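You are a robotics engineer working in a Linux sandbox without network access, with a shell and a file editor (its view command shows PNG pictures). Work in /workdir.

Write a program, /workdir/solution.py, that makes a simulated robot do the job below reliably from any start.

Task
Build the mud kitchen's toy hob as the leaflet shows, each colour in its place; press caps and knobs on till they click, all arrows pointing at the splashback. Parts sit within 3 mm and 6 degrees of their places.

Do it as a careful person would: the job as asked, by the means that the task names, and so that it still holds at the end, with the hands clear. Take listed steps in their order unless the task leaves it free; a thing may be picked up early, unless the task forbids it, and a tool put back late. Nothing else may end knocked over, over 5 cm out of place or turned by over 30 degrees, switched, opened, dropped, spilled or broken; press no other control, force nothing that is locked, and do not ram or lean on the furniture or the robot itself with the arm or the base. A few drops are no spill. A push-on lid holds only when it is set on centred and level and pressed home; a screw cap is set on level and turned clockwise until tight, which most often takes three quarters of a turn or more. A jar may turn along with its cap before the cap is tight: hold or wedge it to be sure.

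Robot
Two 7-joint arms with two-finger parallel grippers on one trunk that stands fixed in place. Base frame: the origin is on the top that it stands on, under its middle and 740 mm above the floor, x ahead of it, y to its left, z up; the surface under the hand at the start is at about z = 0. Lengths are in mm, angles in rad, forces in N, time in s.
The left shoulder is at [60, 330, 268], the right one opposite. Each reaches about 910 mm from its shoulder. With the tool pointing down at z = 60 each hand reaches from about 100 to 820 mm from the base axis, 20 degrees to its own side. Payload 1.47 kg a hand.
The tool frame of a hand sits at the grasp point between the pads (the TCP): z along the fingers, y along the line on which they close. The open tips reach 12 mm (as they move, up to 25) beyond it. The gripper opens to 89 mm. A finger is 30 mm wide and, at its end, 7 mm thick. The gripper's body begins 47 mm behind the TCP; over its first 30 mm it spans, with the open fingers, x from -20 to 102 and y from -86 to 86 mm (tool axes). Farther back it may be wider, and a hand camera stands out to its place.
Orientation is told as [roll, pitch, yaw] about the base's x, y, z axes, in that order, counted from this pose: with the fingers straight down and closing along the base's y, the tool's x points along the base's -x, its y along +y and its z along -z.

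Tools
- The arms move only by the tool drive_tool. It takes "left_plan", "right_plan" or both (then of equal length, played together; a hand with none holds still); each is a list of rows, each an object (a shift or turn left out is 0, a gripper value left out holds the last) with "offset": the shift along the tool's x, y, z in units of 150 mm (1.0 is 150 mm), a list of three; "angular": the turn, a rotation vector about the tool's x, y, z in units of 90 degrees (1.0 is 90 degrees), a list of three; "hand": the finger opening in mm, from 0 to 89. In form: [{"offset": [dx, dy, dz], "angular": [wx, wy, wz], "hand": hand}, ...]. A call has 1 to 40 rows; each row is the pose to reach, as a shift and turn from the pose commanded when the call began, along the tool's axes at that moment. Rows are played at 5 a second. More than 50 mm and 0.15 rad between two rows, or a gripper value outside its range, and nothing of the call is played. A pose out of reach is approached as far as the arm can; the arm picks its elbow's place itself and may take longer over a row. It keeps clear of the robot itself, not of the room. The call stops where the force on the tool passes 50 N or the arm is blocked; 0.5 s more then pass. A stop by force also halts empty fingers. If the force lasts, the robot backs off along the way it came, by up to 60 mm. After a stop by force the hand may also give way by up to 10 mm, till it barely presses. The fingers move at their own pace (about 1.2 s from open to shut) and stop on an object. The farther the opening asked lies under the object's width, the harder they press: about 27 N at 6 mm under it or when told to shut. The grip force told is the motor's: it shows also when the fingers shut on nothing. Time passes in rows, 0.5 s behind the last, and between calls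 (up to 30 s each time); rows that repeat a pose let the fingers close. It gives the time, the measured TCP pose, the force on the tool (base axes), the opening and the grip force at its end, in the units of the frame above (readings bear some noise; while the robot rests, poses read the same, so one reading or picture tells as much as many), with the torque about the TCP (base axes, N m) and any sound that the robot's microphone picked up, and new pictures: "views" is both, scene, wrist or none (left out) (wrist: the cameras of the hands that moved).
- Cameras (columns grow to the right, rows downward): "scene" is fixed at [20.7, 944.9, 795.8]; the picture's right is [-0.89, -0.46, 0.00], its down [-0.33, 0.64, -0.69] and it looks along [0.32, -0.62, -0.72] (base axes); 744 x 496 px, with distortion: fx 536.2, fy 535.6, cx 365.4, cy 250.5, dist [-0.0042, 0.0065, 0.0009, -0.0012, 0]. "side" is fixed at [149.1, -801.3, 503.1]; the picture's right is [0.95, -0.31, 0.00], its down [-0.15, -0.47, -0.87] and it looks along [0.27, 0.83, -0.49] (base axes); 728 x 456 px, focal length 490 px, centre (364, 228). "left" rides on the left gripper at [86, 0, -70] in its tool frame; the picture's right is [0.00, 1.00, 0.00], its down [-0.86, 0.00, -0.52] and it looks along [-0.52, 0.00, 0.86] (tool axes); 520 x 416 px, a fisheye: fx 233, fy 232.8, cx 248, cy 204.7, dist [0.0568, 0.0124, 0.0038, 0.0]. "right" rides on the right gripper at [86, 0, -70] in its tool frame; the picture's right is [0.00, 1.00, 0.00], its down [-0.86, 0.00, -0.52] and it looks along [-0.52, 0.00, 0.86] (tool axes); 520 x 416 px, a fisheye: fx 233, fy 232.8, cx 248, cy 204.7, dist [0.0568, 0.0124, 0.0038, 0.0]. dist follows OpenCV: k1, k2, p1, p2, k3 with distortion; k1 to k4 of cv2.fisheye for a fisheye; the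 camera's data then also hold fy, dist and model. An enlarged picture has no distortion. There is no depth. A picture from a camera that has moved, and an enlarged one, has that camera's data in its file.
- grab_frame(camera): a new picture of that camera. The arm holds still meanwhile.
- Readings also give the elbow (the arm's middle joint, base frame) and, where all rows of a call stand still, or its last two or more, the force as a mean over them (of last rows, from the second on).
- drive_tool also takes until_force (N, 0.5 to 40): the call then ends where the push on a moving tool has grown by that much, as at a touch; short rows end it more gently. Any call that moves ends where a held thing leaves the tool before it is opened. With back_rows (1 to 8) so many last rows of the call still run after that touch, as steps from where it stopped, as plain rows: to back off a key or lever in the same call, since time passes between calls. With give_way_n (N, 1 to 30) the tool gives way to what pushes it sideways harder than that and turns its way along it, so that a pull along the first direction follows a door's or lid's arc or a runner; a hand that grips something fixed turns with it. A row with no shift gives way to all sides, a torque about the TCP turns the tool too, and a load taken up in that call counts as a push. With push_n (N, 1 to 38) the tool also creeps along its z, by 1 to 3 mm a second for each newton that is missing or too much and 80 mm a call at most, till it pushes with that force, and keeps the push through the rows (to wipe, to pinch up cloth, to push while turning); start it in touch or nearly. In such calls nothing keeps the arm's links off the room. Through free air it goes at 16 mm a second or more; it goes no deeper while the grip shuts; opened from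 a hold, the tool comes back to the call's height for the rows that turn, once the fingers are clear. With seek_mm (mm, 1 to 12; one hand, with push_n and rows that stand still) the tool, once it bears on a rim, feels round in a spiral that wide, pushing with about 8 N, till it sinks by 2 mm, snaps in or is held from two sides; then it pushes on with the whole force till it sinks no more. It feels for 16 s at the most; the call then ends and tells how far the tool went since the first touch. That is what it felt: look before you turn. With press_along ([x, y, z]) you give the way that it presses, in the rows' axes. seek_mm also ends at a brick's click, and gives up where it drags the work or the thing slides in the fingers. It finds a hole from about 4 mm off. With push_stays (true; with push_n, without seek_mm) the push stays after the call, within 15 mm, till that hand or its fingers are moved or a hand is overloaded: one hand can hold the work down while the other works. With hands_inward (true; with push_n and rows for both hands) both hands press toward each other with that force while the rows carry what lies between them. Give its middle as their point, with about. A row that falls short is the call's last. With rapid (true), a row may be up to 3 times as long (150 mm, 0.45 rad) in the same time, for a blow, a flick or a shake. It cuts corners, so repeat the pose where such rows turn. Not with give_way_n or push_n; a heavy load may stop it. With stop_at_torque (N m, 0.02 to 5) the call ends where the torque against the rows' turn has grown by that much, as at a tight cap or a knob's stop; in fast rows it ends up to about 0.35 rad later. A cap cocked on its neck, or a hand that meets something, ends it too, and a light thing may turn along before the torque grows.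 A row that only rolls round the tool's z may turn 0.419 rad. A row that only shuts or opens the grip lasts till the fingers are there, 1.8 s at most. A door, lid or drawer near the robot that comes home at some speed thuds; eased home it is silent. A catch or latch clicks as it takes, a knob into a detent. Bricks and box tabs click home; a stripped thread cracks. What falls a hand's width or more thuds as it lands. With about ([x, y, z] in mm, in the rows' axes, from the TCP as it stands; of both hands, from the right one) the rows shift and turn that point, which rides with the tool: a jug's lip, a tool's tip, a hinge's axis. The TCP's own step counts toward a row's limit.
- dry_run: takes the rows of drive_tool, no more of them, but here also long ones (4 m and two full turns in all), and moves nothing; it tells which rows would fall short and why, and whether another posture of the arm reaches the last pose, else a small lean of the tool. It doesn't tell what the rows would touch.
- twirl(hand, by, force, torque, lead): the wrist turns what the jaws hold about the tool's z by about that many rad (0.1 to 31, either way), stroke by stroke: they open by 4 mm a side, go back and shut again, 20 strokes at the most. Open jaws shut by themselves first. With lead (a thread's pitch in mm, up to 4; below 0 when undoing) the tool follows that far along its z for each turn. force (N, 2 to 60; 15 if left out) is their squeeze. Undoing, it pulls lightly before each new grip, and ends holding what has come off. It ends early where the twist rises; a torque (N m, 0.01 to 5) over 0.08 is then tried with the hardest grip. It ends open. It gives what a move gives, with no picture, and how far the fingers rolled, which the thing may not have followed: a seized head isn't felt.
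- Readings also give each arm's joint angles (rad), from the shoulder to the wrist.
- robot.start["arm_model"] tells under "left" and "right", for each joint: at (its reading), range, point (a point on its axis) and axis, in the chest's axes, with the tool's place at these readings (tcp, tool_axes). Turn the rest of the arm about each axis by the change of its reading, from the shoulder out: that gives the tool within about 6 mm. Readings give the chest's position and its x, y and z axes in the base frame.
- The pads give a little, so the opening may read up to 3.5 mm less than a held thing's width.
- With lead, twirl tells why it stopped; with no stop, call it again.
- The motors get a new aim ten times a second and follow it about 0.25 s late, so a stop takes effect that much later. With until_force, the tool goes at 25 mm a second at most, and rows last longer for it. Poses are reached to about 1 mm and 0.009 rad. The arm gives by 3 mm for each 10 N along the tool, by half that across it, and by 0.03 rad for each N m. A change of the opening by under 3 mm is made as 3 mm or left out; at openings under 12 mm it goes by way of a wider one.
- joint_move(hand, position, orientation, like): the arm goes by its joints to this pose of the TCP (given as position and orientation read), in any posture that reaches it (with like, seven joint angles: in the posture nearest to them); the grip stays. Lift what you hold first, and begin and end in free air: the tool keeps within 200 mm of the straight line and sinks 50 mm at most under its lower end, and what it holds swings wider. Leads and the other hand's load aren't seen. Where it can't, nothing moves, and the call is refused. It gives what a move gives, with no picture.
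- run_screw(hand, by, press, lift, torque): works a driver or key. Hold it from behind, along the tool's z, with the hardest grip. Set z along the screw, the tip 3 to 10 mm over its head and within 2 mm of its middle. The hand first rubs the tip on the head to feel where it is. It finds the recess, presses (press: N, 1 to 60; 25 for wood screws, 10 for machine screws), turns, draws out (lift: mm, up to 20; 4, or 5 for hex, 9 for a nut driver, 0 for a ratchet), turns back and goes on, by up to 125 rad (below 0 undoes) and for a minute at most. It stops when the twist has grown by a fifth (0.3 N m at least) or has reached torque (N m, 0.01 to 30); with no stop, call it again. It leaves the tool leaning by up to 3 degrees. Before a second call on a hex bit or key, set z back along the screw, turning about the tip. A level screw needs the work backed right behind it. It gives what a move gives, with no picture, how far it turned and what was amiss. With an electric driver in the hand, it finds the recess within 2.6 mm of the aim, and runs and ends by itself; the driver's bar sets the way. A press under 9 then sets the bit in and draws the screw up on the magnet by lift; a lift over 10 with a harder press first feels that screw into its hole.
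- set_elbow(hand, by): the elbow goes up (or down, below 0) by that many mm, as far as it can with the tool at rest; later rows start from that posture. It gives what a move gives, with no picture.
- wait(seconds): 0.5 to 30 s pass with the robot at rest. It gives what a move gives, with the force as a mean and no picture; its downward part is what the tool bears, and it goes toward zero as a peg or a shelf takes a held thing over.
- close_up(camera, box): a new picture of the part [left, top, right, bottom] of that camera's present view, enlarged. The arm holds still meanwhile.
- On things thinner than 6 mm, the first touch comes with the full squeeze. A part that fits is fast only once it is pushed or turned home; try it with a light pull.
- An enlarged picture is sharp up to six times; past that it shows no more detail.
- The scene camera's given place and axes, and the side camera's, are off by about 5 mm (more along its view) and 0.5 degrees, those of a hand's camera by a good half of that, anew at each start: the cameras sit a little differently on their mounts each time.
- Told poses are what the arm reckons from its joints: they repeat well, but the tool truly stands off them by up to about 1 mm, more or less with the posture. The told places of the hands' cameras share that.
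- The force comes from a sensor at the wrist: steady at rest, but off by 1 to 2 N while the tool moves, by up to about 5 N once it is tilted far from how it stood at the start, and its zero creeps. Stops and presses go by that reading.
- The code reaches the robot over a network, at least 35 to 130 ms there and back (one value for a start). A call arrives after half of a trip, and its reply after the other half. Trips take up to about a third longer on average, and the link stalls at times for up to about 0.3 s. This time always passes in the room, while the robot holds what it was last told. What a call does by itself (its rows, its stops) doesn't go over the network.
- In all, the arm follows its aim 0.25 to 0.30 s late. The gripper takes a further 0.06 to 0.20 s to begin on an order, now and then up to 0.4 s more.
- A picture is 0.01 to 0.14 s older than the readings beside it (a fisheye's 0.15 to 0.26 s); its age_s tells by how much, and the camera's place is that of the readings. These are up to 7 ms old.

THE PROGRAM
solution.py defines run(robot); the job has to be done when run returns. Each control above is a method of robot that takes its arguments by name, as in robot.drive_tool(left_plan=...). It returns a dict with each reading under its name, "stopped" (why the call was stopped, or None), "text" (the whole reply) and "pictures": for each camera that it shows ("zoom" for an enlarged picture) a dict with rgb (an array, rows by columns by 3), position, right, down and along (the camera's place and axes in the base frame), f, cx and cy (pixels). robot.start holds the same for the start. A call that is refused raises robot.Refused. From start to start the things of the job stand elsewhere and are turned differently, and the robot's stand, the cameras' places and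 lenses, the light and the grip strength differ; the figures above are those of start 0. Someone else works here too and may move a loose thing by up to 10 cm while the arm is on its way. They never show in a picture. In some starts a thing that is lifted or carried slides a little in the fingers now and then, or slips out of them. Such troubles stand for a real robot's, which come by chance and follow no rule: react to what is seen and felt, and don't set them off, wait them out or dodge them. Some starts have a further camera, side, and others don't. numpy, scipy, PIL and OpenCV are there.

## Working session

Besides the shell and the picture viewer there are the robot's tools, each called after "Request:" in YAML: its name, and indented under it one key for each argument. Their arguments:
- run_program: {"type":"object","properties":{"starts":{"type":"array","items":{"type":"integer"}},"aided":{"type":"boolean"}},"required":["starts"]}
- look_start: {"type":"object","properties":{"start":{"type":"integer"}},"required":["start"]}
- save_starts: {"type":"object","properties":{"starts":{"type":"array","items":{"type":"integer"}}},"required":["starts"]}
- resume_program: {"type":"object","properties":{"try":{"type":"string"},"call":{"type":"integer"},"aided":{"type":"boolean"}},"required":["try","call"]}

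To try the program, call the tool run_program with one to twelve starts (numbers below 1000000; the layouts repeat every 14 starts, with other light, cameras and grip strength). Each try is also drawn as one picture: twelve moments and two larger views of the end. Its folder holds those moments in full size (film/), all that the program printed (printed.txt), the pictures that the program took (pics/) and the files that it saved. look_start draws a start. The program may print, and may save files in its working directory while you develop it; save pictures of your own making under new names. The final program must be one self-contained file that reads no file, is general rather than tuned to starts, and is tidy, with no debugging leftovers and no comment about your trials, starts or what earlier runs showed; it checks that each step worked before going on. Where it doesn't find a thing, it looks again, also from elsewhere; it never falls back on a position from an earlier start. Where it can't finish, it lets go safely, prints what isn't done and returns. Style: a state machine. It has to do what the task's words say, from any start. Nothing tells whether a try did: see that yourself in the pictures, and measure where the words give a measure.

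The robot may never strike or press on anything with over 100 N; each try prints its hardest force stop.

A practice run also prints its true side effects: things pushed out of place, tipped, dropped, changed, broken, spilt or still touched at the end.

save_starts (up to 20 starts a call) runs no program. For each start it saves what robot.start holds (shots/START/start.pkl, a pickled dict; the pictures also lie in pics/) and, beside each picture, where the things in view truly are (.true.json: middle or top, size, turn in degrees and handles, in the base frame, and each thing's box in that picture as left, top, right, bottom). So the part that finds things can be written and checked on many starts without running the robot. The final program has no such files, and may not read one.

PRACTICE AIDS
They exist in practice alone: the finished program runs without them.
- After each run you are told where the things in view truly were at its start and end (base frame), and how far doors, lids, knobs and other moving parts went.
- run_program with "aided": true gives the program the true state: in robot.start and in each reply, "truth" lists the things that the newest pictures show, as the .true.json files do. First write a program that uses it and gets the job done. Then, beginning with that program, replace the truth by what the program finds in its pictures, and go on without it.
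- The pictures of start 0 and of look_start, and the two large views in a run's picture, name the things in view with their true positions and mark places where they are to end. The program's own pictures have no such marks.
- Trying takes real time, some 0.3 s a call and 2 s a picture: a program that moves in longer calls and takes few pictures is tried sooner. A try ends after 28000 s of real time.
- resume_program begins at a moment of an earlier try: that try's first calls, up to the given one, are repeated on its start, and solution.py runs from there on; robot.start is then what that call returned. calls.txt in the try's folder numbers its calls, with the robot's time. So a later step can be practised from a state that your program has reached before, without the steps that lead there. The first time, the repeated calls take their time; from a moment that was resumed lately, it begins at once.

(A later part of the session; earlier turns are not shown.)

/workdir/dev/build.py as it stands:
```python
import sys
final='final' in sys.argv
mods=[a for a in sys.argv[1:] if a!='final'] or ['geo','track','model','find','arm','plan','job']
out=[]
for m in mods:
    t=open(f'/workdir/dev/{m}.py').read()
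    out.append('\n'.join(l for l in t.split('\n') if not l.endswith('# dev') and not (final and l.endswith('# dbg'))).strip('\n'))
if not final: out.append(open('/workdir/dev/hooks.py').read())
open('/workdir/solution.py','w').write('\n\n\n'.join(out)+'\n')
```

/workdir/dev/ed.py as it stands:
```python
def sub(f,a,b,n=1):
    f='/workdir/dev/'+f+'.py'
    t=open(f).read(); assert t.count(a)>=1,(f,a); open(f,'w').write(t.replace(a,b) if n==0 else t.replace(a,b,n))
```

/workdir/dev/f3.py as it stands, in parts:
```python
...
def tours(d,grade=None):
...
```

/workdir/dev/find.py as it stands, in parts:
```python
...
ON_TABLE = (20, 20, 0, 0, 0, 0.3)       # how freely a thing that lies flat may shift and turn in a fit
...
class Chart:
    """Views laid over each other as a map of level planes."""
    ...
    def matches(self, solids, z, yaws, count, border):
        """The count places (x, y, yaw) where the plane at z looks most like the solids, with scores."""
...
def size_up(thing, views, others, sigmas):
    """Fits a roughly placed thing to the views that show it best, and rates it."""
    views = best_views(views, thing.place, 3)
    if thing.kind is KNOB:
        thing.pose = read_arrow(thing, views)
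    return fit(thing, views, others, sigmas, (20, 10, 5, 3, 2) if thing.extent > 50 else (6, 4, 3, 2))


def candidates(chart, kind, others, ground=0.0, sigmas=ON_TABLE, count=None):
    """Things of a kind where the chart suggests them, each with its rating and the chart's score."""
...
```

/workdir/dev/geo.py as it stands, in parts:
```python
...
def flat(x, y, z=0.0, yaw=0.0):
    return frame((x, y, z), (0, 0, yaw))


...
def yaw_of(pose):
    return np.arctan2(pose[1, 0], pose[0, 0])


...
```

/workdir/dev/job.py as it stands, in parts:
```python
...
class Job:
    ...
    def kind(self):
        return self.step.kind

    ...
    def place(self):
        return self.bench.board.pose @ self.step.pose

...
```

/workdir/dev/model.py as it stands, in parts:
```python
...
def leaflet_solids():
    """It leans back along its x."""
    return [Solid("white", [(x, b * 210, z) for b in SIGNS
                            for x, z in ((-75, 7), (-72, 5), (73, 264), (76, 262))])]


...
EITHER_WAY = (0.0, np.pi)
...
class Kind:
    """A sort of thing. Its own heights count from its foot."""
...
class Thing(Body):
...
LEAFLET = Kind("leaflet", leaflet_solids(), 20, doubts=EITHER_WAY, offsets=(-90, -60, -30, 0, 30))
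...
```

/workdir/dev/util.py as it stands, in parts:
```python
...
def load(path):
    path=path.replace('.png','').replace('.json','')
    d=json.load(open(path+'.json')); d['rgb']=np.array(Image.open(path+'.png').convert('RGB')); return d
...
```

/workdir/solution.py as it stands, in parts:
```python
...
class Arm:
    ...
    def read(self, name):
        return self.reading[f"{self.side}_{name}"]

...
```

```bash
cd /workdir; cat dev/model.py; cat dev/f10.py
```

```text
from track import *  # dev
# ---------------------------------------------------------------- the kit and the robot

BOARD_TOP = 34.0
BURNERS = {"red": (-31, 78), "blue": (61, 78), "yellow": (61, -78), "green": (-31, -78)}
SPINDLES = {"red": (-113, 108), "blue": (-113, 36), "yellow": (-113, -36), "green": (-113, -108)}
RING_RADII = {"red": 29.0, "blue": 24.0, "yellow": 29.0, "green": 24.0}


def chamfered(paint, radius, bottom, top, chamfer, x=0.0, y=0.0):
    return turned(paint, [(radius, bottom), (radius, top - chamfer), (radius - chamfer, top)], x, y)


def hole(radius, z, x, y):
    return turned("hole", [(radius, z - 0.01), (radius, z)], x, y, sunk=3.0, sides=24)


def disc(paint, radius, height, bevel=(0.75, 0.75)):
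    return [turned(paint, [(radius - 1, 0), (radius, 1), (radius, height - bevel[1]),
                           (radius - bevel[0], height)], sides=48)]


def board_solids():
    """Its x runs from the spindles to the slot."""
    solids = [block("wood", (-145, 145), (-160, 160), (0, BOARD_TOP)),
              block("hole", (122, 135.5), (-141, 141), (BOARD_TOP - 0.01, BOARD_TOP), sunk=3.0)]
    for x, y in BURNERS.values():
        solids += [chamfered("copper", 7.9, BOARD_TOP, 48, 1.2, x, y),
                   chamfered("copper", 5.0, 48, 57.3, 2.0, x, y)]
    for x, y in SPINDLES.values():
        solids += [chamfered("steel", 5.5, BOARD_TOP, 55, 1.0, x, y),
                   chamfered("steel", 3.5, 55, 66, 1.2, x, y)]
    return solids + [hole(5.3, 33.4, x, y) for x in (-73, 103) for y in (-128, -28, 28, 128)]


def support_solids():
    """Its x runs along the middle bar."""
    solids = [block("black", (-50, 50), (-5, 5), (40, 48))]
    for a in SIGNS:
        solids += [block("black", (a * 45, a * 55), (-93, 93), (40, 48)),
                   block("black", (-50, 50), (a * 83, a * 93), (40, 48))]
        for b in SIGNS:
            solids += [block("black", (a * 14, a * 50), (b * 42, b * 50), (40, 48)),
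                       turned("black", [(3.4, 0), (4.4, 1), (4.4, 40)], a * 50, b * 88, sides=16)]
    return solids


def knob_solids():
    """Its x is the way that the arrow points."""
    arrow = [(x, y, z) for z in (27.5, 27.6) for x, y in ((13.23, 0), (-2.13, 3.9), (-2.13, -3.9))]
    return [*disc("black", 15.45, 12.05, (0.5, 0.5)), rounded("black", (-15, 15), (-6, 6), (8, 27.3), 2),
            Solid("white", arrow, sunk=1.0)]


def panel_solids():
    return [rounded("white", (-145, 145), (-24, 24), (0, 12), 0.85),
            *(hole(6.2, 11.0, y, 0) for _, y in SPINDLES.values())]


def splashback_solids():
    return [rounded("teal", (-140, 140), (-6, 6), (0, 70), 1.2)]


def holder_solids():
    return [block("oak", (-60, 60), (a * 6.5, a * 22), (0, 18)) for a in SIGNS]


def leaflet_solids():
    """It leans back along its x."""
    return [Solid("white", [(x, b * 210, z) for b in SIGNS
                            for x, z in ((-75, 7), (-72, 5), (73, 264), (76, 262))])]


FINGER_TIPS = ((0, 12, 20, 32, 41, 48, 58, 70, 89),
               (24.6, 25.1, 25.0, 24.6, 23.9, 23.2, 21.6, 18.9, 12.4))
CAMERA_IN_TOOL = np.array([[0, -0.8557, -0.5175, 86], [1, 0, 0, 0], [0, -0.5175, 0.8557, -70], [0, 0, 0, 1]])  # dev


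def tip_length(gap):
    return float(np.interp(gap, *FINGER_TIPS))


def gripper_solids(gap, margin=0.0):
    """Fingers, links and palm in the tool's frame."""
    tip, half, m = tip_length(gap), gap / 2, margin
    solids = [block("robot", (-22, 31), (-52, 52), (-150, -45))]
    for s in SIGNS:
        link = ((half - 4, tip - 43), (half + 16, tip - 40),
                (half + 52 - gap / 9, tip - 66 - gap / 5), (half - 12, -70))
        solids += [block("robot", (-15 - m, 15 + m), (s * (half - m), s * (half + 7 + m)), (tip - 43, tip + m)),
                   block("robot", (-10 - m, 10 + m), (s * half, s * (half + 13 + m)), (tip - 45, tip - 11)),
                   Solid("robot", [(x, s * y, z) for x in (-14 - m, 14 + m) for y, z in link])]
    return solids


def wrist_solids():
    """The camera, its bracket, the box opposite and the wrist, in the tool's frame."""
    return [block("robot", (70, 104), (-18, 18), (-105, -67)),
            block("robot", (30, 90), (-12, 12), (-135, -100)),
            block("robot", (-52, -22), (-18, 18), (-115, -72)),
            turned("robot", [(48, -290), (48, -150)], sides=8)]


def trunk_solids(shoulders):
    """The arms' columns and the mast between them, in the base frame."""
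    solids = [turned("robot", [(55, 0), (55, 75)], -8, 0, sides=12),
              block("robot", (-115, 55), (-45, 45), (75, 105)),
              block("robot", (-115, 15), (-22, 22), (105, 400))]
    for x, y, z in shoulders:
        solids += [turned("robot", [(65, 0), (65, 10)], x, y, sides=16),
                   turned("robot", [(48, 10), (48, 155)], x, y, sides=16),
                   turned("robot", [(75, 155), (75, z + 50)], x, y, sides=12)]
    return solids


ANY_WAY = tuple(np.radians(np.arange(0, 360, 10)))
EITHER_WAY = (0.0, np.pi)
ON_ITS_SIDE, ON_ITS_END, UPSIDE_DOWN = (np.pi / 2, 0, 0), (0, np.pi / 2, 0), (np.pi, 0, 0)


@dataclass
class Hold:
    """A way to take a part. Unturned, the fingers close along its y."""
    width: float
    faces: tuple                    # the heights between which the pads may lie
    turns: tuple = (0.0,)
    steady: bool = True             # whether the part can't turn wrong between the pads


@dataclass(eq=False)
class Kind:
    """A sort of thing. Its own heights count from its foot."""
    name: str
    solids: list
    waist: float                    # height at which its outline is looked for
    holds: tuple = ()
    count: int = 1
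    doubts: tuple = (0.0,)          # turns that its outline leaves open,
    offsets: tuple = (0.0,)         # and shifts along its x
    spins: tuple = (0.0,)           # turns that leave it the same
    rest: float = 0.0               # how high its foot is while it waits on the table,
    entry: float = 0.0              # as it meets its peg or hole,
    seat: float = 0.0               # and when it is home
    clicks: bool = False
    shuffles: tuple = (0.0,)        # shifts along its x between the tries to lower it
    falls: tuple = ()               # rotation vectors to the other ways in which it can lie

    @property
    def is_round(self):
        return self.spins is ANY_WAY

    @property
    def height(self):
        return max(solid.points[:, 2].max() for solid in self.solids)

    @cached_property
    def lies(self):
        """Each way in which it can lie as a kind of its own, with its own pose in that kind's frame."""
        ways = [(self, np.eye(4))]
        for rotvec in self.falls:
            body = Body(self.solids, frame(rotvec=rotvec))
            pose = flat(*-body.middle[:2], -body.bottom) @ body.pose
            ways.append((Kind(self.name, [solid.moved(pose) for solid in self.solids], body.middle[2] - body.bottom,
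                              count=self.count, doubts=EITHER_WAY if body.extent > 50 else ANY_WAY[::4]), pose))
        return ways


class Thing(Body):
    def __init__(self, kind, pose):
        super().__init__(kind.solids, pose)
        self.kind = kind


BOARD = Kind("board", board_solids(), 30, doubts=ANY_WAY[::9])
LEAFLET = Kind("leaflet", leaflet_solids(), 20, doubts=EITHER_WAY, offsets=(-90, -60, -30, 0, 30))
RINGS = {colour: Kind(colour + " ring", disc(colour, radius, 13.3), 10, (Hold(2 * radius, (2.5, 13)),),
                      spins=ANY_WAY, entry=57.3, seat=34, falls=(ON_ITS_SIDE,))
         for colour, radius in RING_RADII.items()}
CAP = Kind("cap", disc("black", 19.05, 14.25, (2, 2.8)), 10, (Hold(38, (3, 12)),),
           count=4, spins=ANY_WAY, entry=57.3, seat=47, clicks=True, falls=(ON_ITS_SIDE, UPSIDE_DOWN))
SUPPORT = Kind("pan support", support_solids(), 44, (Hold(10, (33, 48)),),
               count=2, spins=EITHER_WAY, entry=34, seat=24.5)
SPLASHBACK = Kind("splashback", splashback_solids(), 44, (Hold(12, (40, 70)),),
                  spins=EITHER_WAY, rest=6, entry=34, seat=20, shuffles=(7, -14, 7), falls=(ON_ITS_SIDE,))
PANEL = Kind("knob panel", panel_solids(), 10, (Hold(48, (2.5, 12)),),
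             spins=EITHER_WAY, entry=66, seat=34)
COLLARS = {colour: Kind(colour + " collar", disc(colour, 20.5, 8.15), 10, (Hold(41, (2.2, 8)),),
                        spins=ANY_WAY, entry=66, seat=46, falls=(ON_ITS_SIDE,))
           for colour in SPINDLES}
KNOB = Kind("knob", knob_solids(), 10, (Hold(12, (14, 27), EITHER_WAY), Hold(31, (3, 12), ANY_WAY, steady=False)),
            count=4, entry=66, seat=54.5, clicks=True, falls=((2.12, 0, 0), ON_ITS_END, UPSIDE_DOWN))


@dataclass(eq=False)
class Step:
    """One part to go on, and its place on the board."""
    kind: Kind
    x: float
    y: float
    yaw: float = 0.0

    @property
    def pose(self):
        return flat(self.x, self.y, self.kind.seat, self.yaw)


LEAFLET_STEPS = [
    *(Step(RINGS[colour], *place) for colour, place in BURNERS.items()),
    *(Step(CAP, *place) for place in BURNERS.values()),
    *(Step(SUPPORT, 15, y, np.pi / 2) for y in (78, -78)),
    Step(SPLASHBACK, 128.7, 0, np.pi / 2),
    Step(PANEL, -113, 0, np.pi / 2),
    *(Step(COLLARS[colour], *place) for colour, place in SPINDLES.items()),
    *(Step(KNOB, *place) for place in SPINDLES.values()),
]
from f3 import *
import multiprocessing as mp, track
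def one(d):
    V=tours(d); f=sorted(glob.glob(d+'/found*.pkl'))[0]; TH=[Thing(KINDS[k],p) for k,p in pickle.load(open(f,'rb'))]
    y=TH[0].place[1]; chart=Chart(V,(-110,y-620),(800,y+620),2); out=[d[-4:]]
    C=sorted(candidates(chart,LEAFLET,[TH[0]]),key=lambda e:-e[0]); b=C[0][2]
    out.append('%.2f %s %d'%(C[0][0],b.place[:2].round(),np.degrees(yaw_of(b.pose))))
    for r,s,t in [c for c in C if apart(c[2].pose,b.pose)>15][:2]:
        o=inverse(b.pose)@t.pose; out.append('| %.2f %s %d'%(r,o[:2,3].round(),np.degrees(yaw_of(o))))
    if d.endswith('040_start2007'):
        cv2.imwrite('/tmp/a.png',np.hstack([ov(v,[(t,[TH[0]])]) for t in (b,[c for c in C if apart(c[2].pose,b.pose)>15][0][2]) for v in best_views(V,t.place,1)])[...,::-1])
    return ' '.join(out)
if __name__=='__main__':
    print('\n'.join(mp.Pool(2).map(one,[d for n in sys.argv[1:] for d in sorted(glob.glob(f'/workdir/runs/{n}*'))])))
```

```bash
cd /workdir/dev; python3 - <<'E'
from ed import sub
sub('find','yaws = np.arange(0, np.pi, 10 / extent) if extent > 50 else [0.0]','yaws = np.arange(-np.pi / 2, np.pi / 2, 10 / extent) if extent > 50 else [0.0]')
sub('model','Kind("leaflet", leaflet_solids(), 20, doubts=EITHER_WAY, offsets=','Kind("leaflet", leaflet_solids(), 20, offsets=')
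sub('model','"""It leans back along its x."""','"""It faces the robot and leans back along its x."""')
E
timeout 550 python3 f10.py 040 031 039
```

```text
2007 0.41 [615. 239.] 2 | 0.32 [10. 15.] -7 | 0.28 [73. -1.] -13
t304 0.85 [678. 120.] 3 | 0.52 [   0. -139.] 0 | 0.47 [ -0. 112.] 0
t413 0.76 [ 666. -260.] -3 | 0.45 [ -1. 111.] 0 | 0.38 [-26.   3.] 0
t425 0.81 [617. 228.] 2 | 0.31 [-77.  -5.] 0 | 0.30 [87. 86.] -37
t429 0.91 [664.  69.] -3 | 0.53 [ -0. 111.] 0 | 0.52 [  -0. -113.] 0
art6 0.92 [ 663. -344.] 0 | 0.58 [-0. 82.] 0 | 0.42 [  7. 146.] -2
2002 0.97 [696.  96.] 0 | 0.52 [  -1. -139.] 0 | 0.40 [  0. 111.] 0
2003 0.71 [669. -45.] 0 | 0.53 [  0. -79.] 0 | 0.44 [ -3. 105.] 0
2004 0.96 [672. -76.] -4 | 0.62 [ 0. 83.] 0 | 0.58 [  0. 144.] 0
2005 0.88 [689. 202.] 0 | 0.60 [-0. 82.] 0 | 0.50 [ -0. 149.] 0
2006 0.97 [607. -52.] -4 | 0.36 [ 50. -14.] -14 | 0.35 [-67.   4.] -1
2007 0.84 [617. 232.] 3 | 0.28 [-77.  -4.] 0 | 0.25 [93. 53.] 41
2008 0.95 [ 664. -342.] 0 | 0.55 [-0. 81.] 0 | 0.42 [-60.  -1.] 1
```

```bash
cd /workdir; cat dev/job.py
```

```text
from plan import *  # dev
# ---------------------------------------------------------------- the job

PARKED = np.radians((100, 90))          # azimuth and turn, toward the arm's own side
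TOURS = [(np.radians(azimuths), np.radians(turn)) for azimuths, turn in (
    ((100, 68, 35, 0, -32, -62), 90), ((84, 51, 17, -16, -47), -90), ((92, 60, 26, -8, -40), 0))]
ROUND_THE_BOARD = ((135, 0, 0, 190), (45, -70, 50, 150), (-45, 0, -70, 190), (-135, -70, -50, 150))
CLICK_TRAVEL, CLICK_ROCK = 2.0, 0.04    # how high and how tilted a cap or knob may rest on its catch
UNSEEN_SLIDE = 5.5                      # how far a part may have slid down in the fingers without it showing
PRESS_HOME, PRESS_LIMIT = 12.0, 43.0    # the push that follows a click, and the hardest one to get it
PATIENCE = 10                           # setbacks on one step before the job is given up


class Job:
    """The state machine. Each state is a method that returns the next one."""

    def __init__(self, robot):
        self.arms = [Arm(robot, side) for side in ("left", "right")]
        self.bench = Bench([arm.shoulder for arm in self.arms])
        self.steps = list(LEAFLET_STEPS)
        self.step = self.steps[0]   # the step whose part is in hand: the first, unless a part is being set aside
        self.doubts = []            # what may not be done on steps that are behind
        self.dropped = set()        # the kinds of which a part has fallen
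        self.setbacks = self.misfits = self.presses = 0
        self.arm = None             # the arm at work; the other one is parked
        self.part = self.plan = None
        self.ruled_out = []         # plans whose grip failed on this part
        self.spots_tried = []       # to set it down and take it anew
        self.origin = None          # where the part was taken from
        self.spot = None            # where it is to be set down, if not in its place
        self.held = None            # its pose in the tool's frame, while the fingers have it
        self.side_view = None       # a picture of its place from short of it
        self.target = None          # its place, as seen from just above
        self.viewpoints = []        # tool poses from which it is checked there

    def run(self):
        state = self.start
        while state:
            log('==', state.__name__)  # dbg
            state = state()

    # ------------------------------------------------------------ helpers

    @property
    def kind(self):
        return self.step.kind

    @property
    def place(self):
        return self.bench.board.pose @ self.step.pose

    @property
    def goal(self):
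        return self.place if self.spot is None else self.spot

    def above_goal(self, grip):
        """The tool's pose with the part a little above where it first touches."""
        lead_in = self.kind.entry - self.kind.seat if self.spot is None else 15
        return raised(self.goal @ self.plan.spin @ grip, lead_in + 10)

    def setback(self, trouble, state, weight=1):
        print(f"{self.kind.name}: {trouble}")
        log('!!!!', trouble)  # dbg
        self.setbacks += weight
        return state if self.setbacks <= PATIENCE else self.give_up

    def use(self, arm, azimuth, turn):
        """Parks the other arm, and brings this one round if it was parked or its elbow has strayed."""
        if self.arm not in (None, arm):
            self.arm.swing(*self.arm.outward * PARKED)
        if self.arm is not arm or abs(arm.read("joint angles")[2]) > 0.6:
            arm.swing(azimuth, turn)
        self.arm = arm

    def holding(self):
        return self.arm.feels(self.plan.width)

    def clicked(self):
        return any("snap" in sound for sound in self.arm.sounds)

    def study(self):
        """Pictures of the part, with an enlargement where it is small."""
        return self.arm.study(self.part.corners) if self.part.extent < 50 else [self.arm.look()]

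    def sight_place(self, views):
        """The step's place as these views show the board, or None if the board isn't there."""
        bench = self.bench
        hob, others = Thing(bench.hob, bench.board.pose), bench.others(bench.board)
        rating = refit(hob, [view for view in views if view.fisheye], others,
                       (10, 10, 1.5, 0.004, 0.004, 0.05), (20, 20, 1.5, 0.004, 0.004, 0.1))
        if rating < BORNE_OUT:
            log('board', rating, pp(hob.pose))  # dbg
            return None
        seen, mounted = Thing(BOARD, hob.pose), Body(hob.solids[len(BOARD.solids):], hob.pose)
        fit(seen, views, [mounted, *others], (1, 1, 1, 0.003, 0.003, 0.005), CLOSE_IN[2:])
        log('board', rating, pp(seen.pose), (seen.place - hob.place)[:2])  # dbg
        bench.board.pose = level(seen.pose, 0)
        place = seen.pose @ self.step.pose
        return level(place, place[2, 3])

    def let_go(self):
        """Opens the fingers a little, draws them off upward, and opens them for the camera to see."""
        self.part.pose, self.held = self.arm.pose @ self.held, None
        self.arm.set_gap(self.plan.opening)
        self.arm.move(raised(self.arm.aim, 25), 12)
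        self.arm.rise(40, self.plan.viewing_gap)

    # ------------------------------------------------------------ looking

    def start(self):
        for arm in self.arms:
            arm.move(over(arm.aim, 300), gap=OPEN)
            arm.unwind(*arm.outward * PARKED)
        return self.survey

    def tour(self, arm, azimuths, turn):
        self.use(arm, arm.outward * azimuths[0], arm.outward * turn)
        views = []
        for azimuth in azimuths:
            arm.swing(arm.outward * azimuth, arm.outward * turn)
            views.append(arm.look())
        arm.table = table_colour(views)
        for view in views:
            view.table = arm.table
        return views

    def calibrate(self, arm):
        azimuth, radius = arm.polar(self.bench.board.place)
        self.use(arm, azimuth, arm.outward * np.pi / 2)
        views = []
        for turn, out, aside, z in ROUND_THE_BOARD:
            distance = np.clip(radius + out, 280, 620)
            arm.travel(arm.station(azimuth + aside / distance, distance, z, arm.outward * np.radians(turn)), z)
            views.append(arm.look())
        arm.mount = calibrate(self.bench.board, views)
        log('mount', arm.side, arm.mount is not None and pp(arm.mount), pp(self.bench.board.pose))  # dbg
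        return arm.mount is not None

    def survey(self):
        """Looks the table over with both hands, and again from elsewhere while something is missing."""
        if self.arm:
            self.arm.move(backed(self.arm.aim, 40))
            self.arm.set_gap(OPEN)
        views = {arm: [] for arm in self.arms}
        for azimuths, turn in TOURS:
            for arm in sorted(self.arms, key=lambda arm: arm is not self.arm):
                views[arm] += self.tour(arm, azimuths, turn)
            everything = sum(views.values(), [])
            if not self.bench.find_board(everything):
                continue
            for arm in self.arms[::-1]:
                if arm.mount is None and not self.calibrate(arm):
                    return self.setback("the board isn't where it was seen", self.survey)
                for view in views[arm]:
                    view.pose = view.told @ arm.mount
            if self.bench.find_parts(everything, self.steps):
                break
        pickle.dump([(t.kind.name, t.pose) for t in (self.bench.board, self.bench.leaflet, *self.bench.loose) if t], open('found%d.pkl' % len(self.steps), 'wb'))  # dbg
        return self.clear_corner

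    # ------------------------------------------------------------ taking a part

    def grips(self, pose, part=None, for_good=False):
        return Grips(self.arms, Room(self.bench, part), self.kind, pose, for_good)

    def rightings(self, spot):
        room = Room(self.bench, self.part)
        return offers(self.arms, room, self.part) if spot is MEETING else tumbles(self.arms, room, self.part, spot)

    def hemmed_in(self, part, coming):
        """Whether a loose part will be hard to take, and harder than now, once the coming one is on."""
        def cost(*extra):
            return Grips(self.arms, Room(self.bench, part, extra=extra), part.kind, part.pose, False).least_cost

        return (part.kind is not coming.kind and np.linalg.norm(coming.skin - part.place, axis=1).min() < 130
                and (later := cost(coming)) > 2.5 and later > cost() + 0.5)

    def set_aside(self, part):
        """Turns to a part that is in the way, and gives the state that moves it."""
        self.part, self.ruled_out = part, []
        self.step = next(step for step in self.steps if step.kind is part.kind)
        log('#####', self.kind.name, pp(self.part.pose), 'aside')  # dbg
        return self.choose_spot

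    def clear_corner(self):
        """Moves a part of a later step to a free spot if this step would hem it in."""
        self.step = self.steps[0]
        if self.bench.board is None:
            return self.setback("the board doesn't show", self.survey, weight=6)
        coming = Thing(self.kind, self.place)
        for part in self.bench.loose:
            if self.setbacks < 4 and len(self.spots_tried) < 3 and self.hemmed_in(part, coming):
                return self.set_aside(part)
        return self.choose_part

    def choose_part(self):
        """Shares out like parts among their places so that all are easy to bring there."""
        parts = [part for part in self.bench.loose if part.kind is self.kind]
        if not parts:
            return self.setback("not found", self.survey, weight=6)
        parts = [part for part in parts if tilt_of(part.pose) < FALLEN] or parts[:1]
        self.part, self.spot, self.ruled_out = parts[0], None, []
        if len(parts) > 1:
            takes = [self.grips(part.pose, part) for part in parts]
            places = [self.bench.board.pose @ step.pose for step in self.steps if step.kind is self.kind]
            costs = [[take.cost_to(give) + apart(part.pose, place) / 1000 for take, part in zip(takes, parts)]
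                     for place in places[:len(parts)] for give in [self.grips(place, for_good=True)]]
            self.part = parts[linear_sum_assignment(costs)[1][0]]
        log('#####', self.kind.name, pp(self.part.pose))  # dbg
        return self.inspect if self.kind in self.dropped or tilt_of(self.part.pose) > 0.1 else self.approach

    def inspect(self):
        """Looks at a part that may have fallen from three sides, to tell how it lies."""
        part, room, views = self.part, Room(self.bench), []
        arm = min(self.arms, key=lambda arm: abs(arm.polar(part.middle)[1] - STATION_RADIUS))
        azimuth, radius = arm.polar(part.middle)
        self.use(arm, azimuth, -1.9)
        for turn in (-1.9, 0, 1.9):
            tool = arm.station(azimuth, np.clip(radius, 260, 600), part.middle[2] + 110, turn)
            z = room.travel_height(arm, arm.aim, tool, [hand_body(OPEN)])
            if z is not None and room.elbow_room(hand_body(OPEN), tool) > 5 and arm.travel(tool, z, OPEN):
                views.append(self.study()[-1])
        if views and not self.bench.make_out(part, views):
            return self.miss_part
        return self.choose_spot if tilt_of(part.pose) > FALLEN else self.approach

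    def lifted(self, tool):
        """The tool's pose with the part free of the table or its holder, or straight off a peg or slot."""
        foot = self.part.bottom
        return backed(tool, 20) if foot < 15 else raised(tool, max(self.kind.entry + 10 - foot, 20))

    def carrying_height(self, start, end, held):
        bodies = [hand_body(self.plan.width), Body(self.kind.solids, held)]
        return Room(self.bench, self.part).travel_height(self.plan.arm, start, end, bodies, stay_up=True)

    def way_in(self):
        """The height at which the empty hand gets to the part, if the whole plan can be played."""
        plan = self.plan
        arm, take, give = plan.arm, self.part.pose @ plan.grip, self.above_goal(plan.grip)
        hover, lifted = backed(take, HOVER), self.lifted(take)
        carrying = self.carrying_height(lifted, give, inverse(plan.grip))
        if carrying is None:
            return None
        self.use(arm, arm.polar(hover[:3, 3])[0], arm.turn_at(hover))
        empty = Room(self.bench).travel_height(arm, arm.aim, hover, [hand_body(plan.viewing_gap)])
        if empty is not None:
            there = [*arm.route(arm.aim, hover, empty), take]
            onward = [lifted, *arm.route(lifted, over(give, carrying), carrying), self.goal @ plan.spin @ plan.grip]
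            if arm.reaches(there, onward):
                return empty
            if arm.reaches(there):
                return None
        self.ruled_out.append(plan)
        return None

    def approach(self):
        """Goes to the part by the easiest plan that can be played."""
        part = self.part
        if tilt_of(part.pose) > FALLEN:
            options = [] if self.spot is None else self.rightings(self.spot)
        else:
            options = self.grips(part.pose, part).plans_to(self.grips(self.goal, part, self.spot is None))
        for attempt in range(50):
            options = [plan for plan in options if not any(map(plan.takes_like, self.ruled_out))]
            if not options:
                break
            change_of_arms = 1.5 if attempt else 0.4
            self.plan = min(options, key=lambda plan: plan.cost + change_of_arms * (plan.arm is not self.arm))
            options = [plan for plan in options if not plan.gives_like(self.plan)]
            z = self.way_in()
            if z is not None:
                take = part.pose @ self.plan.grip
                log('plan', self.arm.side, 'lean', np.degrees(lean_of(take)), 'turns', np.degrees(self.arm.turn_at(take)), np.degrees(self.arm.turn_at(self.goal @ self.plan.spin @ self.plan.grip)), self.plan.cost, attempt)  # dbg
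                if self.arm.travel(backed(take, HOVER), z, self.plan.viewing_gap):
                    return self.sight_part
                return self.setback("the hand didn't get there", self.survey)
        return self.choose_spot

    def choose_spot(self):
        """Finds a free spot where a part that no one grip brings to its place can be set down and taken anew."""
        part = self.part
        spots = [spot for spot in self.bench.free_spots(part)
                 if all(apart(spot, tried) > part.extent + 50 for tried in self.spots_tried)]
        spots = spots[:150:7] if len(spots) > 40 else spots
        if tilt_of(part.pose) > FALLEN:
            spots = [MEETING] if self.kind is SPLASHBACK else spots
            costs = [min((plan.cost for plan in self.rightings(spot)), default=NO_WAY) for spot in spots]
        else:
            take, give = self.grips(part.pose, part), self.grips(self.place, part, for_good=True)
            costs = [take.cost_to(between) + between.cost_to(give)
                     for between in (self.grips(spot, part) for spot in spots)]
< truncated lines 292-298 >
...eturn self.approach

    def make_room(self):
        """Moves the loose part aside that stands most in the way of one that can't be taken."""
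        outline = cKDTree(self.part.skin[:, :2])
        gaps = {other: outline.query(other.skin[:, :2])[0].min() - other.kind.height / 2
                for other in self.bench.loose if other is not self.part}
        if self.step is not self.steps[0] or min(gaps.values(), default=np.inf) > 35:
            return self.setback("no way to bring it to its place", self.survey, weight=4)
        self.spots_tried = [self.part.pose]
        return self.setback("another part is in the way", self.set_aside(min(gaps, key=gaps.get)), weight=2)

    def sight_part(self):
        part, before = self.part, self.part.pose
        views, guesses = self.study(), [Thing(self.kind, before)]
        if self.kind is KNOB and tilt_of(before) < 0.1:
            pose = read_arrow(part, views[1:])
            guesses += [Thing(KNOB, pose @ flat(0, 0, 0, turn)) for turn in EITHER_WAY]
        sigmas = np.array([ON_TABLE] * 2 if part.place[2] == self.kind.rest else [AS_SEEN, ANYHOW])
        sigmas[:, 5] *= not self.kind.is_round
        ratings = [refit(guess, views, self.bench.others(part), *sigmas) for guess in guesses]
        rating, part.pose = max(ratings), guesses[np.argmax(ratings)].pose
        log('look', rating, pp(part.pose), pp(inverse(before) @ part.pose))  # dbg
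        if rating < BORNE_OUT:
            return self.miss_part
        self.bench.note(part)
        change = inverse(before) @ part.pose
        if np.linalg.norm(change[:3, 3]) > 5 or np.linalg.norm(rotvec_of(change)) > 0.15:
            return self.setback("it lies otherwise than it was seen", self.approach)
        return self.grasp

    def shows_unmoved(self, part):
        rating = fit(Body(part.solids, part.pose), [self.arm.look()], self.bench.others(part), AS_SEEN, CLOSE_IN)
        log('gripped', rating)  # dbg
        return rating > BORNE_OUT

    def miss_part(self):
        self.bench.blanks.append(self.part.middle)
        return self.setback("not where it was seen", self.survey)

    def grasp(self):
        arm, part, plan = self.arm, self.part, self.plan
        take = part.pose @ plan.grip
        arm.move(backed(take, 45), 8, plan.opening)
        arm.move(take, 5, until_force=8)
        if np.linalg.norm(arm.pose[:3, 3] - take[:3, 3]) < 3:
            arm.set_gap(max(plan.width - 10, 0))
            if self.holding() and (part.extent < 50 or self.shows_unmoved(part)):
                self.held, self.origin = inverse(arm.pose) @ part.pose, part.pose
                self.bench.loose.remove(part)
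                return self.lift
            arm.set_gap(np.clip(arm.read("finger_gap") + 2 * FINGER_ROOM, plan.opening, OPEN))
        arm.move(backed(take, HOVER), 12)
        self.ruled_out.append(self.plan)
        return self.setback("the fingers didn't get round it", self.approach)

    # ------------------------------------------------------------ putting it on

    def carry_over(self, tool):
        """Carries the part, clear of all that is on the table, till the tool is over a pose."""
        z = self.carrying_height(self.arm.aim, tool, self.held) or STATION_HEIGHT
        return self.arm.travel(over(tool, z), z)

    def look_past_part(self):
        view = self.arm.look()
        view.hand.append(Body(self.kind.solids, self.arm.pose @ self.held))
        return view

    def mishap(self, trouble):
        """What follows a move with the part that ended early."""
        if not self.holding():
            return self.lose_part
        self.arm.rise(30)
        return self.setback(trouble, self.find_board if self.spot is None else self.put_back)

    def lift(self):
        squeeze = self.arm.read("finger_force")
        if not self.arm.move(self.lifted(self.arm.aim), 5):
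            return self.mishap("it doesn't come up")
        if self.holding() and self.arm.read("finger_force") < squeeze / 2:
            return self.setback("the grip has gone slack", self.set_down)
        return self.bring if self.spot is None else self.carry_to_spot

    def bring(self):
        """Stops short of the place, where the part doesn't hide it, and looks at the board."""
        inward = self.bench.board.place - self.place[:3, 3]
        short = flat(*45 * unit(inward[:2])) @ self.above_goal(inverse(self.held))
        if not (self.carry_over(short) and self.holding()):
            return self.mishap("something is in the way")
        self.side_view = self.look_past_part()
        if self.sight_place([self.side_view]) is None:
            return self.setback("the board isn't where it was seen", self.find_board)
        above = self.above_goal(inverse(self.held))
        if not (self.carry_over(above) and self.arm.move(above, 5, until_force=8) and self.holding()):
            return self.mishap("something is in the way")
        return self.line_up

    def lose_part(self):
        self.held = None
        self.dropped.add(self.kind)
        return self.setback("it slipped out of the fingers", self.survey)

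    def find_board(self):
        """Looks for the board from higher up, with the part still in the fingers."""
        arm = self.arm
        azimuth, radius = arm.polar(arm.aim[:3, 3])
        views = []
        for way in SIGNS:
            turn = np.clip(arm.turn_at(arm.aim), -1.5, 1.5) + 0.8 * way
            arm.travel(arm.station(azimuth, np.clip(radius, 300, 550), 230, turn), 230)
            views.append(self.look_past_part())
        if not self.holding():
            return self.lose_part
        return self.bring if self.bench.find_board(views) else self.setback("the board doesn't show", self.put_back)

    def line_up(self):
        """Sees how the part lies in the fingers and where its place is, in the same pictures."""
        arm, part = self.arm, self.part
        part.pose = arm.pose @ self.held
        views = arm.study(np.vstack([part.corners, self.place[:3, 3]])) if part.extent < 50 else [arm.look()]
        axes = flat(*part.place, heading_of(arm.pose))
        before = part.pose  # dbg
        rating = refit(part, views, self.bench.others(), (3, 1, 1.5, 0.005, 0.03, 0.005),
                       (10, 1, 8, 0.01, 0.3, 0.01), axes)
        log('in hand', rating, pp(inverse(axes) @ part.pose @ inverse(before) @ axes))  # dbg
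        if rating < BORNE_OUT:
            return self.setback("it doesn't show in the fingers", self.put_back)
        self.held = inverse(arm.pose) @ part.pose
        for view in views:
            view.hand.append(part)
        self.target = self.sight_place([self.side_view, *views])
        if self.target is None:
            return self.setback("the board isn't where it was seen", self.find_board)
        if apart(self.target, part.pose) > 6 or tilt_of(part.pose) > 0.05:
            return self.setback("it isn't level over its place", self.bring)
        return self.seat

    def seat(self):
        """Lowers the part by touch, and feels round for the hole where it lands on a rim."""
        arm, kind = self.arm, self.kind
        home = self.target @ self.plan.spin @ inverse(self.held)
        fingertips = Body(gripper_solids(self.plan.width), home).bottom
        rest = home[2, 3] + max(CLICK_TRAVEL * kind.clicks, self.target[2, 3] - fingertips)

        def lower(force):
            arm.move(raised(arm.aim, rest - 5 - arm.aim[2, 3]), 2, until_force=force)
            log('touch', pp(inverse(self.target @ self.plan.spin) @ arm.pose @ self.held))  # dbg
            return arm.pose[2, 3] - rest

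        arm.sounds.clear()
        arm.move(raised(home, kind.entry - kind.seat + 3), 5)
        proud = lower(5)
        for shift in kind.shuffles:
            if proud > 2.5:
                arm.rise(1.5)
                if shift:
                    arm.move(flat(*shift * self.target[:2, 0]) @ arm.aim, 1.2, until_force=3)
                proud = lower(8)
        if proud > UNSEEN_SLIDE and self.holding():
            arm.seek()
            proud = lower(5)
        if not self.holding():
            return self.lose_part
        if proud < UNSEEN_SLIDE + 1:
            return self.release
        self.misfits += 1
        arm.move(raised(arm.aim, kind.entry - kind.seat), 5)
        return self.setback("it doesn't go down", self.bring if self.misfits % 3 else self.put_back)

    def release(self):
        self.let_go()
        above = self.arm.aim
        sides = (flat(*way * above[:3, 1]) @ above for way in (-50, 50))
        self.viewpoints = [above, min(sides, key=lambda tool: apart(tool, self.bench.board.pose))]
        return self.check

    def check(self):
        """Looks from two places whether the part sits as it should."""
        part, kind, views = self.part, self.kind, []
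        for tool in self.viewpoints:
            self.arm.move(tool, gap=self.plan.viewing_gap)
            views += self.study()
        spin = 0.1 * (not kind.is_round)
        part.pose = raised(self.target @ self.plan.spin, CLICK_TRAVEL / 2 * kind.clicks)
        rating = refit(part, views, self.bench.others(), (2, 2, 3, 0.02, 0.02, spin), (10, 10, 10, 0.2, 0.2, 3 * spin),
                       reaches=CLOSE_IN[1:])
        for view in views:
            view.hand.append(part)
        place = self.sight_place(views)
        if place is None or rating < BORNE_OUT:
            return self.setback("it doesn't show in its place", self.survey)
        off = inverse(place) @ part.pose
        log('check', rating, pp(off))  # dbg
        askew = 0 if kind.is_round else min(abs(wrap(yaw_of(off) - spin)) for spin in kind.spins)
        proud, tilt = off[2, 3] - CLICK_TRAVEL / 2 * kind.clicks, tilt_of(off) - CLICK_ROCK * kind.clicks
        if apart(place, part.pose) > 3 or abs(proud) > 3.5 or max(askew, tilt) > np.radians(4.5):
            if self.presses or kind.clicks and self.clicked():
                self.doubts.append(f"a {kind.name} may not sit true")
                return self.next_step
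            self.bench.loose.append(part)
            self.ruled_out = []
            return self.setback("it doesn't sit true", self.approach)
        if kind.clicks and self.presses < (1 if self.clicked() else 2):
            return self.press
        if kind.clicks and not self.clicked():
            self.doubts.append(f"a {kind.name} wasn't heard to click")
        return self.next_step

    def press(self):
        """Presses on the part with the shut fingers, harder and harder, till it clicks."""
        arm, looking = self.arm, self.viewpoints[0]
        top = carry(self.part.pose, (0, 0, self.kind.height))
        tool = min((fingertips_on(top, heading_of(looking), lean) for lean in LEANS),
                   key=lambda tool: abs(lean_of(tool)) + (arm.strain(tool) > 0.9))
        self.presses += 1
        arm.move(looking, gap=0)
        arm.set_gap(0)
        arm.move(raised(tool, 8), 12)
        resting = np.array(arm.read("contact_force"))
        arm.move(raised(tool, -6), 2, until_force=4)
        touch = arm.aim
        for _ in range(16):
            force = arm.read("contact_force") - resting
            if force[2] > (PRESS_HOME if self.clicked() else PRESS_LIMIT):
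                break
            arm.bear(frame((*0.15 * force[:2], -np.clip((PRESS_LIMIT - force[2]) / 3, 1, 4))) @ arm.aim)
        log('pressed', self.clicked(), force, arm.pose[2, 3] - touch[2, 3])  # dbg
        arm.bear(raised(touch, 10))
        arm.move(looking)
        arm.set_gap(self.plan.viewing_gap)
        return self.check

    def next_step(self):
        self.bench.mount(self.steps.pop(0))
        self.setbacks = self.misfits = self.presses = 0
        self.spots_tried = []
        return self.clear_corner if self.steps else self.finish

    # ------------------------------------------------------------ putting it down

    def put_back(self):
        self.spot = self.origin @ inverse(self.plan.spin)
        return self.carry_to_spot

    def carry_to_spot(self):
        self.carry_over(self.above_goal(inverse(self.held)))
        if not self.holding():
            return self.lose_part
        return self.hand_over if self.spot is MEETING else self.set_down

    def hand_over(self):
        """Rights a fallen splashback: one hand tilts it toward the other, which takes it by its faces."""
        giver, (hold,) = self.arm, self.kind.holds
        taker, = (arm for arm in self.arms if arm is not giver)
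        lying, standing = MEETING @ self.plan.spin @ inverse(self.held), raised(MEETING, -self.kind.height / 2)
        plan = Plan(taker, hold.width, flat(-70, 0) @ grip_on(hold, 0, 0), np.eye(4), 0)
        roll = giver.outward * np.pi / 4
        take = rolled(standing @ plan.grip, roll)
        taker.swing(0, 0)
        taken = (giver.move(rolled(raised(lying, -hold.width / 2), -roll)) and self.holding()
                 and taker.move(take @ flat(0, 0, -90), gap=50) and taker.move(take, 6, until_force=8))
        if taken:
            taker.set_gap(hold.width - 10)
            taken = taker.feels(hold.width)
        idle = giver if taken else taker
        idle.set_gap(OPEN)
        idle.move(idle.aim @ flat(0, 0, -150))
        idle.swing(*idle.outward * PARKED)
        if not taken:
            giver.move(lying)
            return self.setback("the other hand didn't get it", self.put_back)
        taker.move(standing @ plan.grip)
        self.arm, self.plan, self.held = taker, plan, inverse(plan.grip)
        spots = self.bench.free_spots(self.part)
        ways = Room(self.bench).easiest(taker, hand_body(plan.opening),
                                        {k: spot @ plan.grip for k, spot in enumerate(spots)})
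        self.spot = spots[min(ways)[1]] if ways else level(self.origin, 0)
        return self.carry_to_spot

    def set_down(self):
        arm, part = self.arm, self.part
        part.pose = arm.pose @ self.held
        arm.move(raised(arm.aim, -part.bottom - 6), 3, until_force=5)
        if not self.holding():
            return self.lose_part
        self.let_go()
        self.bench.loose.append(part)
        self.spot, self.ruled_out = None, []
        if self.setbacks > PATIENCE:
            return self.finish
        if self.step is not self.steps[0]:
            return self.clear_corner
        if tilt_of(self.origin) > FALLEN:
            part.pose = raised(part.pose, -part.bottom)
            return self.inspect
        return self.approach

    def give_up(self):
        return self.finish if self.held is None else self.put_back

    def finish(self):
        if self.arm:
            self.arm.swing(*self.arm.outward * PARKED)
        missing = Counter(step.kind.name for step in self.steps)
        left = self.doubts + [f"{count} x {name} not on" for name, count in missing.items()]
        print("Not done: " + "; ".join(left) + "." if left else "The hob is built.")
        return None


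def run(robot):
    Job(robot).run()
```

```bash
cd /workdir/dev; cat > f11.py <<'E'
from f3 import *
d=glob.glob('/workdir/runs/040*')[0]
V=tours(d); f=sorted(glob.glob(d+'/found*.pkl'))[0]; TH=[Thing(KINDS[k],p) for k,p in pickle.load(open(f,'rb'))]
y=TH[0].place[1]; chart=Chart(V,(-110,y-620),(800,y+620),2)
print(len(V), TH[0].place)
for r,s,t in sorted(candidates(chart,LEAFLET,[TH[0]]),key=lambda e:-e[0]): print(round(r,2),round(s,2),t.place.round(),round(np.degrees(yaw_of(t.pose))))
print(chart.matches(LEAFLET.solids,20,np.arange(-np.pi/2,np.pi/2,0.04),3,37))
t=Thing(LEAFLET,flat(617,232,0,0.05)); print(size_up(t,V,[TH[0]],ON_TABLE),t.place)
E
python3 f11.py; sed -n 288,300p job.py
```

```text
12 [354.36 209.     0.  ]
0.41 0.26 [615. 239.   0.] 2
0.32 0.26 [624. 255.   0.] -5
0.28 0.26 [688. 241.   0.] -11
0.26 0.29 [651. 345.   0.] 44
0.25 0.26 [713. 243.   0.] -12
0.23 0.29 [663. 380.   0.] 45
0.22 0.29 [726. 318.   0.] 45
0.22 0.29 [677. 276.   0.] 43
0.21 0.29 [698. 296.   0.] 44
0.21 0.29 [702. 381.   0.] 46
0.19 0.29 [637. 332.   0.] 44
0.17 0.29 [640. 260.   0.] 49
0.16 0.26 [650. 254.   0.] -15
0.14 0.29 [745. 347.   0.] 48
0.12 0.29 [606. 290.   0.] 48
[(np.float32(0.28577802), np.int64(654), np.float64(380.9984079205039), np.float64(0.7892036732051055)), (np.float32(0.2848154), np.int64(706), np.float64(330.9984079205039), np.float64(0.8292036732051056)), (np.float32(0.25634637), np.int64(682), np.float64(262.9984079205039), np.float64(-0.21079632679489535))]
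0.8074712643678161 [616.45 230.57   0.  ]
        else:
            take, give = self.grips(part.pose, part), self.grips(self.place, part, for_good=True)
            costs = [take.cost_to(between) + between.cost_to(give)
                     for between in (self.grips(spot, part) for spot in spots)]
        if min(costs, default=NO_WAY) >= NO_WAY or len(self.spots_tried) >= 4:
            self.spots_tried = []
            return self.make_room
        self.spot = spots[np.argmin(costs)]
        self.spots_tried.append(self.spot)
        log('spot', min(costs), pp(self.spot))  # dbg
        return self.approach

    def make_room(self):
```

```bash
cd /workdir/dev; python3 - <<'E'
from ed import sub
sub('find','yaws = np.arange(-np.pi / 2, np.pi / 2, 10 / extent) if extent > 50 else [0.0]','yaws = np.arange(-kind.slant, kind.slant, 10 / extent) if extent > 50 else [0.0]')
sub('model','''    doubts: tuple = (0.0,)          # turns that its outline leaves open,''','''    slant: float = np.pi / 2        # how far either way its outline is turned in the search
    doubts: tuple = (0.0,)          # turns that its outline leaves open,''')
sub('model','Kind("leaflet", leaflet_solids(), 20, offsets=','Kind("leaflet", leaflet_solids(), 20, slant=0.3, offsets=')
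E
timeout 570 python3 f10.py 040 031 039 032 033 034
```

```text
2007 0.81 [616. 231.] 2 | 0.41 [86.  5.] 0 | 0.38 [118.   6.] 0
t304 0.85 [678. 120.] 3 | 0.53 [   0. -139.] 0 | 0.47 [  8. 116.] 0
t413 0.75 [ 666. -260.] -3 | 0.44 [ -1. 111.] 0 | 0.42 [  7. 112.] 0
t425 0.81 [617. 228.] 2 | 0.32 [-77.  -4.] 0 | 0.30 [-14.  98.] -16
t429 0.91 [664.  69.] -3 | 0.53 [ -0. 111.] 0 | 0.51 [  -0. -113.] 0
art6 0.92 [ 663. -344.] 0 | 0.56 [ -1. -98.] 0 | 0.50 [ -0. 111.] 0
2002 0.97 [696.  96.] 0 | 0.55 [ -1. -63.] 0 | 0.41 [  9. -72.] 0
2003 0.71 [669. -45.] 0 | 0.53 [  0. -79.] 0 | 0.44 [ -3. 105.] 0
2004 0.96 [672. -76.] -4 | 0.62 [ 0. 83.] 0 | 0.56 [  0. 144.] 0
2005 0.90 [689. 202.] 1 | 0.60 [-0. 81.] 0 | 0.50 [ -0. 148.] 0
2006 0.94 [607. -52.] -4 | 0.41 [28. -4.] -7 | 0.34 [-67.   4.] -1
2007 0.84 [617. 232.] 3 | 0.32 [168.  12.] 3 | 0.31 [79.  4.] 0
2008 0.95 [ 664. -342.] 0 | 0.61 [   0. -111.] 0 | 0.53 [ -0. 105.] 0
t425 0.93 [616. 229.] 2 | 0.30 [ 79. 113.] -25 | 0.30 [13. 19.] -7
t425 0.93 [615. 228.] 2 | 0.32 [21.  5.] -8 | 0.31 [51. -3.] -15
t425 0.87 [616. 228.] 2 | 0.32 [16. 16.] -9 | 0.30 [91. 36.] -6
```

```bash
cd /workdir; python3 dev/build.py; python3 -c "import ast;ast.parse(open('solution.py').read())"; wc -l solution.py; cat sum.sh; cat dev/hooks.py
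```

```text
1965 solution.py
#!/bin/bash
# summary of runs: sum.sh NNN
for d in /workdir/runs/$1_*; do L=$d/log.txt
python3 - $L <<'P'
import sys,re,numpy as np
L=open(sys.argv[1]).read().split('\n'); name=''; out=[]; q={}
for i,l in enumerate(L):
    w=l.split()
    if l.startswith('#####'): name=l[6:l.index('(')].strip()
    if l.startswith('!!!!'): out.append(f'{i+1}:{name}: {l[5:]}')
    if 'seek_mm' in l: out.append(f"{i+1}:{name} seek {re.search(r'touch.: (.[^]]*.)',l).group(1) if 'touch' in l else l[-80:]}")
    if l.startswith('pressed'): q.setdefault('press',[]).append(w[1][0]+re.findall(r'(-?[\d.]+) *\]',l)[0].split('.')[0])
    if l.startswith(('look','board','check','in hand')):
        k=w[0]; r=float(w[2] if k=='in' else w[1]); q.setdefault(k,[]).append(r)
        v=[float(x) for x in re.findall(r'-?\d+\.\d',l[l.rindex('('):])]
        if k=='in' and (max(map(abs,v[:3]))>2.5 or max(map(abs,v[3:]))>2.5): out.append(f'{i+1}:{name} slid {l[8:]}')
        if k=='check' and (max(map(abs,v[:3]))>2.2 or max(map(abs,v[3:5]))>2.5 or name=='knob' and abs(v[5])>2): out.append(f'{i+1}:{name} {l}')
    if l.startswith('plan') and int(w[-1])>3: out.append(f'{i+1}:{name} {l}')
    if 'short' in l and 'dry' not in l: out.append(f'{i+1}:{name} {l.strip()[:90]}')
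t=[l for l in L if re.match(r' +#\d+ t',l)][-1].split()[1]
print(sys.argv[1].split('/')[-2],t,'min ratings',{k:min(v) for k,v in q.items() if k!='press'},'press',*q.get('press',[]))
print('  '+'\n  '.join(out[:25]))
P
done
import sys, pickle, time
np.set_printoptions(precision=2, suppress=True, linewidth=200, legacy="1.25")
LOG = open('log.txt', 'w', buffering=1)
def log(*a):
    print(*[round(float(x), 2) if isinstance(x, (float, np.floating)) else x for x in a], file=LOG)
def pp(p): return '(%.1f %.1f %.1f|%.1f %.1f %.1f)' % (*p[:3, 3], *np.degrees(Rotation.from_matrix(p[:3, :3]).as_euler('xyz')))
class Spy:
    def __init__(self, robot): self.robot, self.start, self.n, self.t0 = robot, robot.start, 0, time.time()
    def __getattr__(self, name):
        f = getattr(self.robot, name)
        if name == 'Refused': return f
        def call(**k):
            r = f(**k); self.n += 1
            if name in ('grab_frame', 'close_up'): return r
            side = k.get('hand') or ('left' if 'left_plan' in k else 'right')
            if name == 'dry_run': log('   #%d dry' % self.n, r['text'][:150]); return r
            extra = {a: b for a, b in r.items() if not a.startswith(('left', 'right', 'chest')) and a not in ('text', 'pictures', 'time', 'stopped', 'truth')}
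            opts = {a: b for a, b in k.items() if a in ('until_force', 'push_n', 'seek_mm', 'give_way_n')}
            log('   #%d t%.0f/%.0f %s %s n%d' % (self.n, r['time'], time.time() - self.t0, name[:5], side[0], len(k.get(side + '_plan', ()))), opts or '', r[side + '_position'], 'F', r[side + '_contact_force'], 'g', r[side + '_finger_gap'], r[side + '_finger_force'],
                'J', np.array(r[side + '_joint angles'])[[2, 4, 6]], (r['stopped'] or '')[:75], extra or '')
            for l in r['text'].split('\n'):
                if 'short' in l or 'sound' in l or 'seek' in l: log('      ', l[:300])
            return r
        return call
_run = run
def run(robot):
    _run(Spy(robot))

FITS = []
_fit = fit
def fit(body, views, others, sigmas, reaches, axes=None):
    before = body.pose
    rating = _fit(body, views, others, sigmas, reaches, axes)
    who = sys._getframe(1).f_code.co_name
    if who == 'refit': who = sys._getframe(2).f_code.co_name
    if who != 'size_up':
        name = lambda b: getattr(getattr(b, 'kind', None), 'name', None)
        FITS.append(dict(who=who, kind=name(body), before=before, pose=body.pose, rating=rating, sigmas=sigmas, axes=axes, reaches=reaches,
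                         views=[(v.number, v.pose, v.hand[0].pose, v.gap) for v in views], others=[(name(b), b.pose) for b in others if name(b)]))
        pickle.dump(FITS, open('fits.pkl', 'wb'))
    return rating
_view_of = Arm.view_of
def view_of(self, picture):
    v = _view_of(self, picture); self.robot.pics = v.number = getattr(self.robot, '__dict__').get('pics', 0) + 1; v.gap = self.read('finger_gap')
    return v
Arm.view_of = view_of
```

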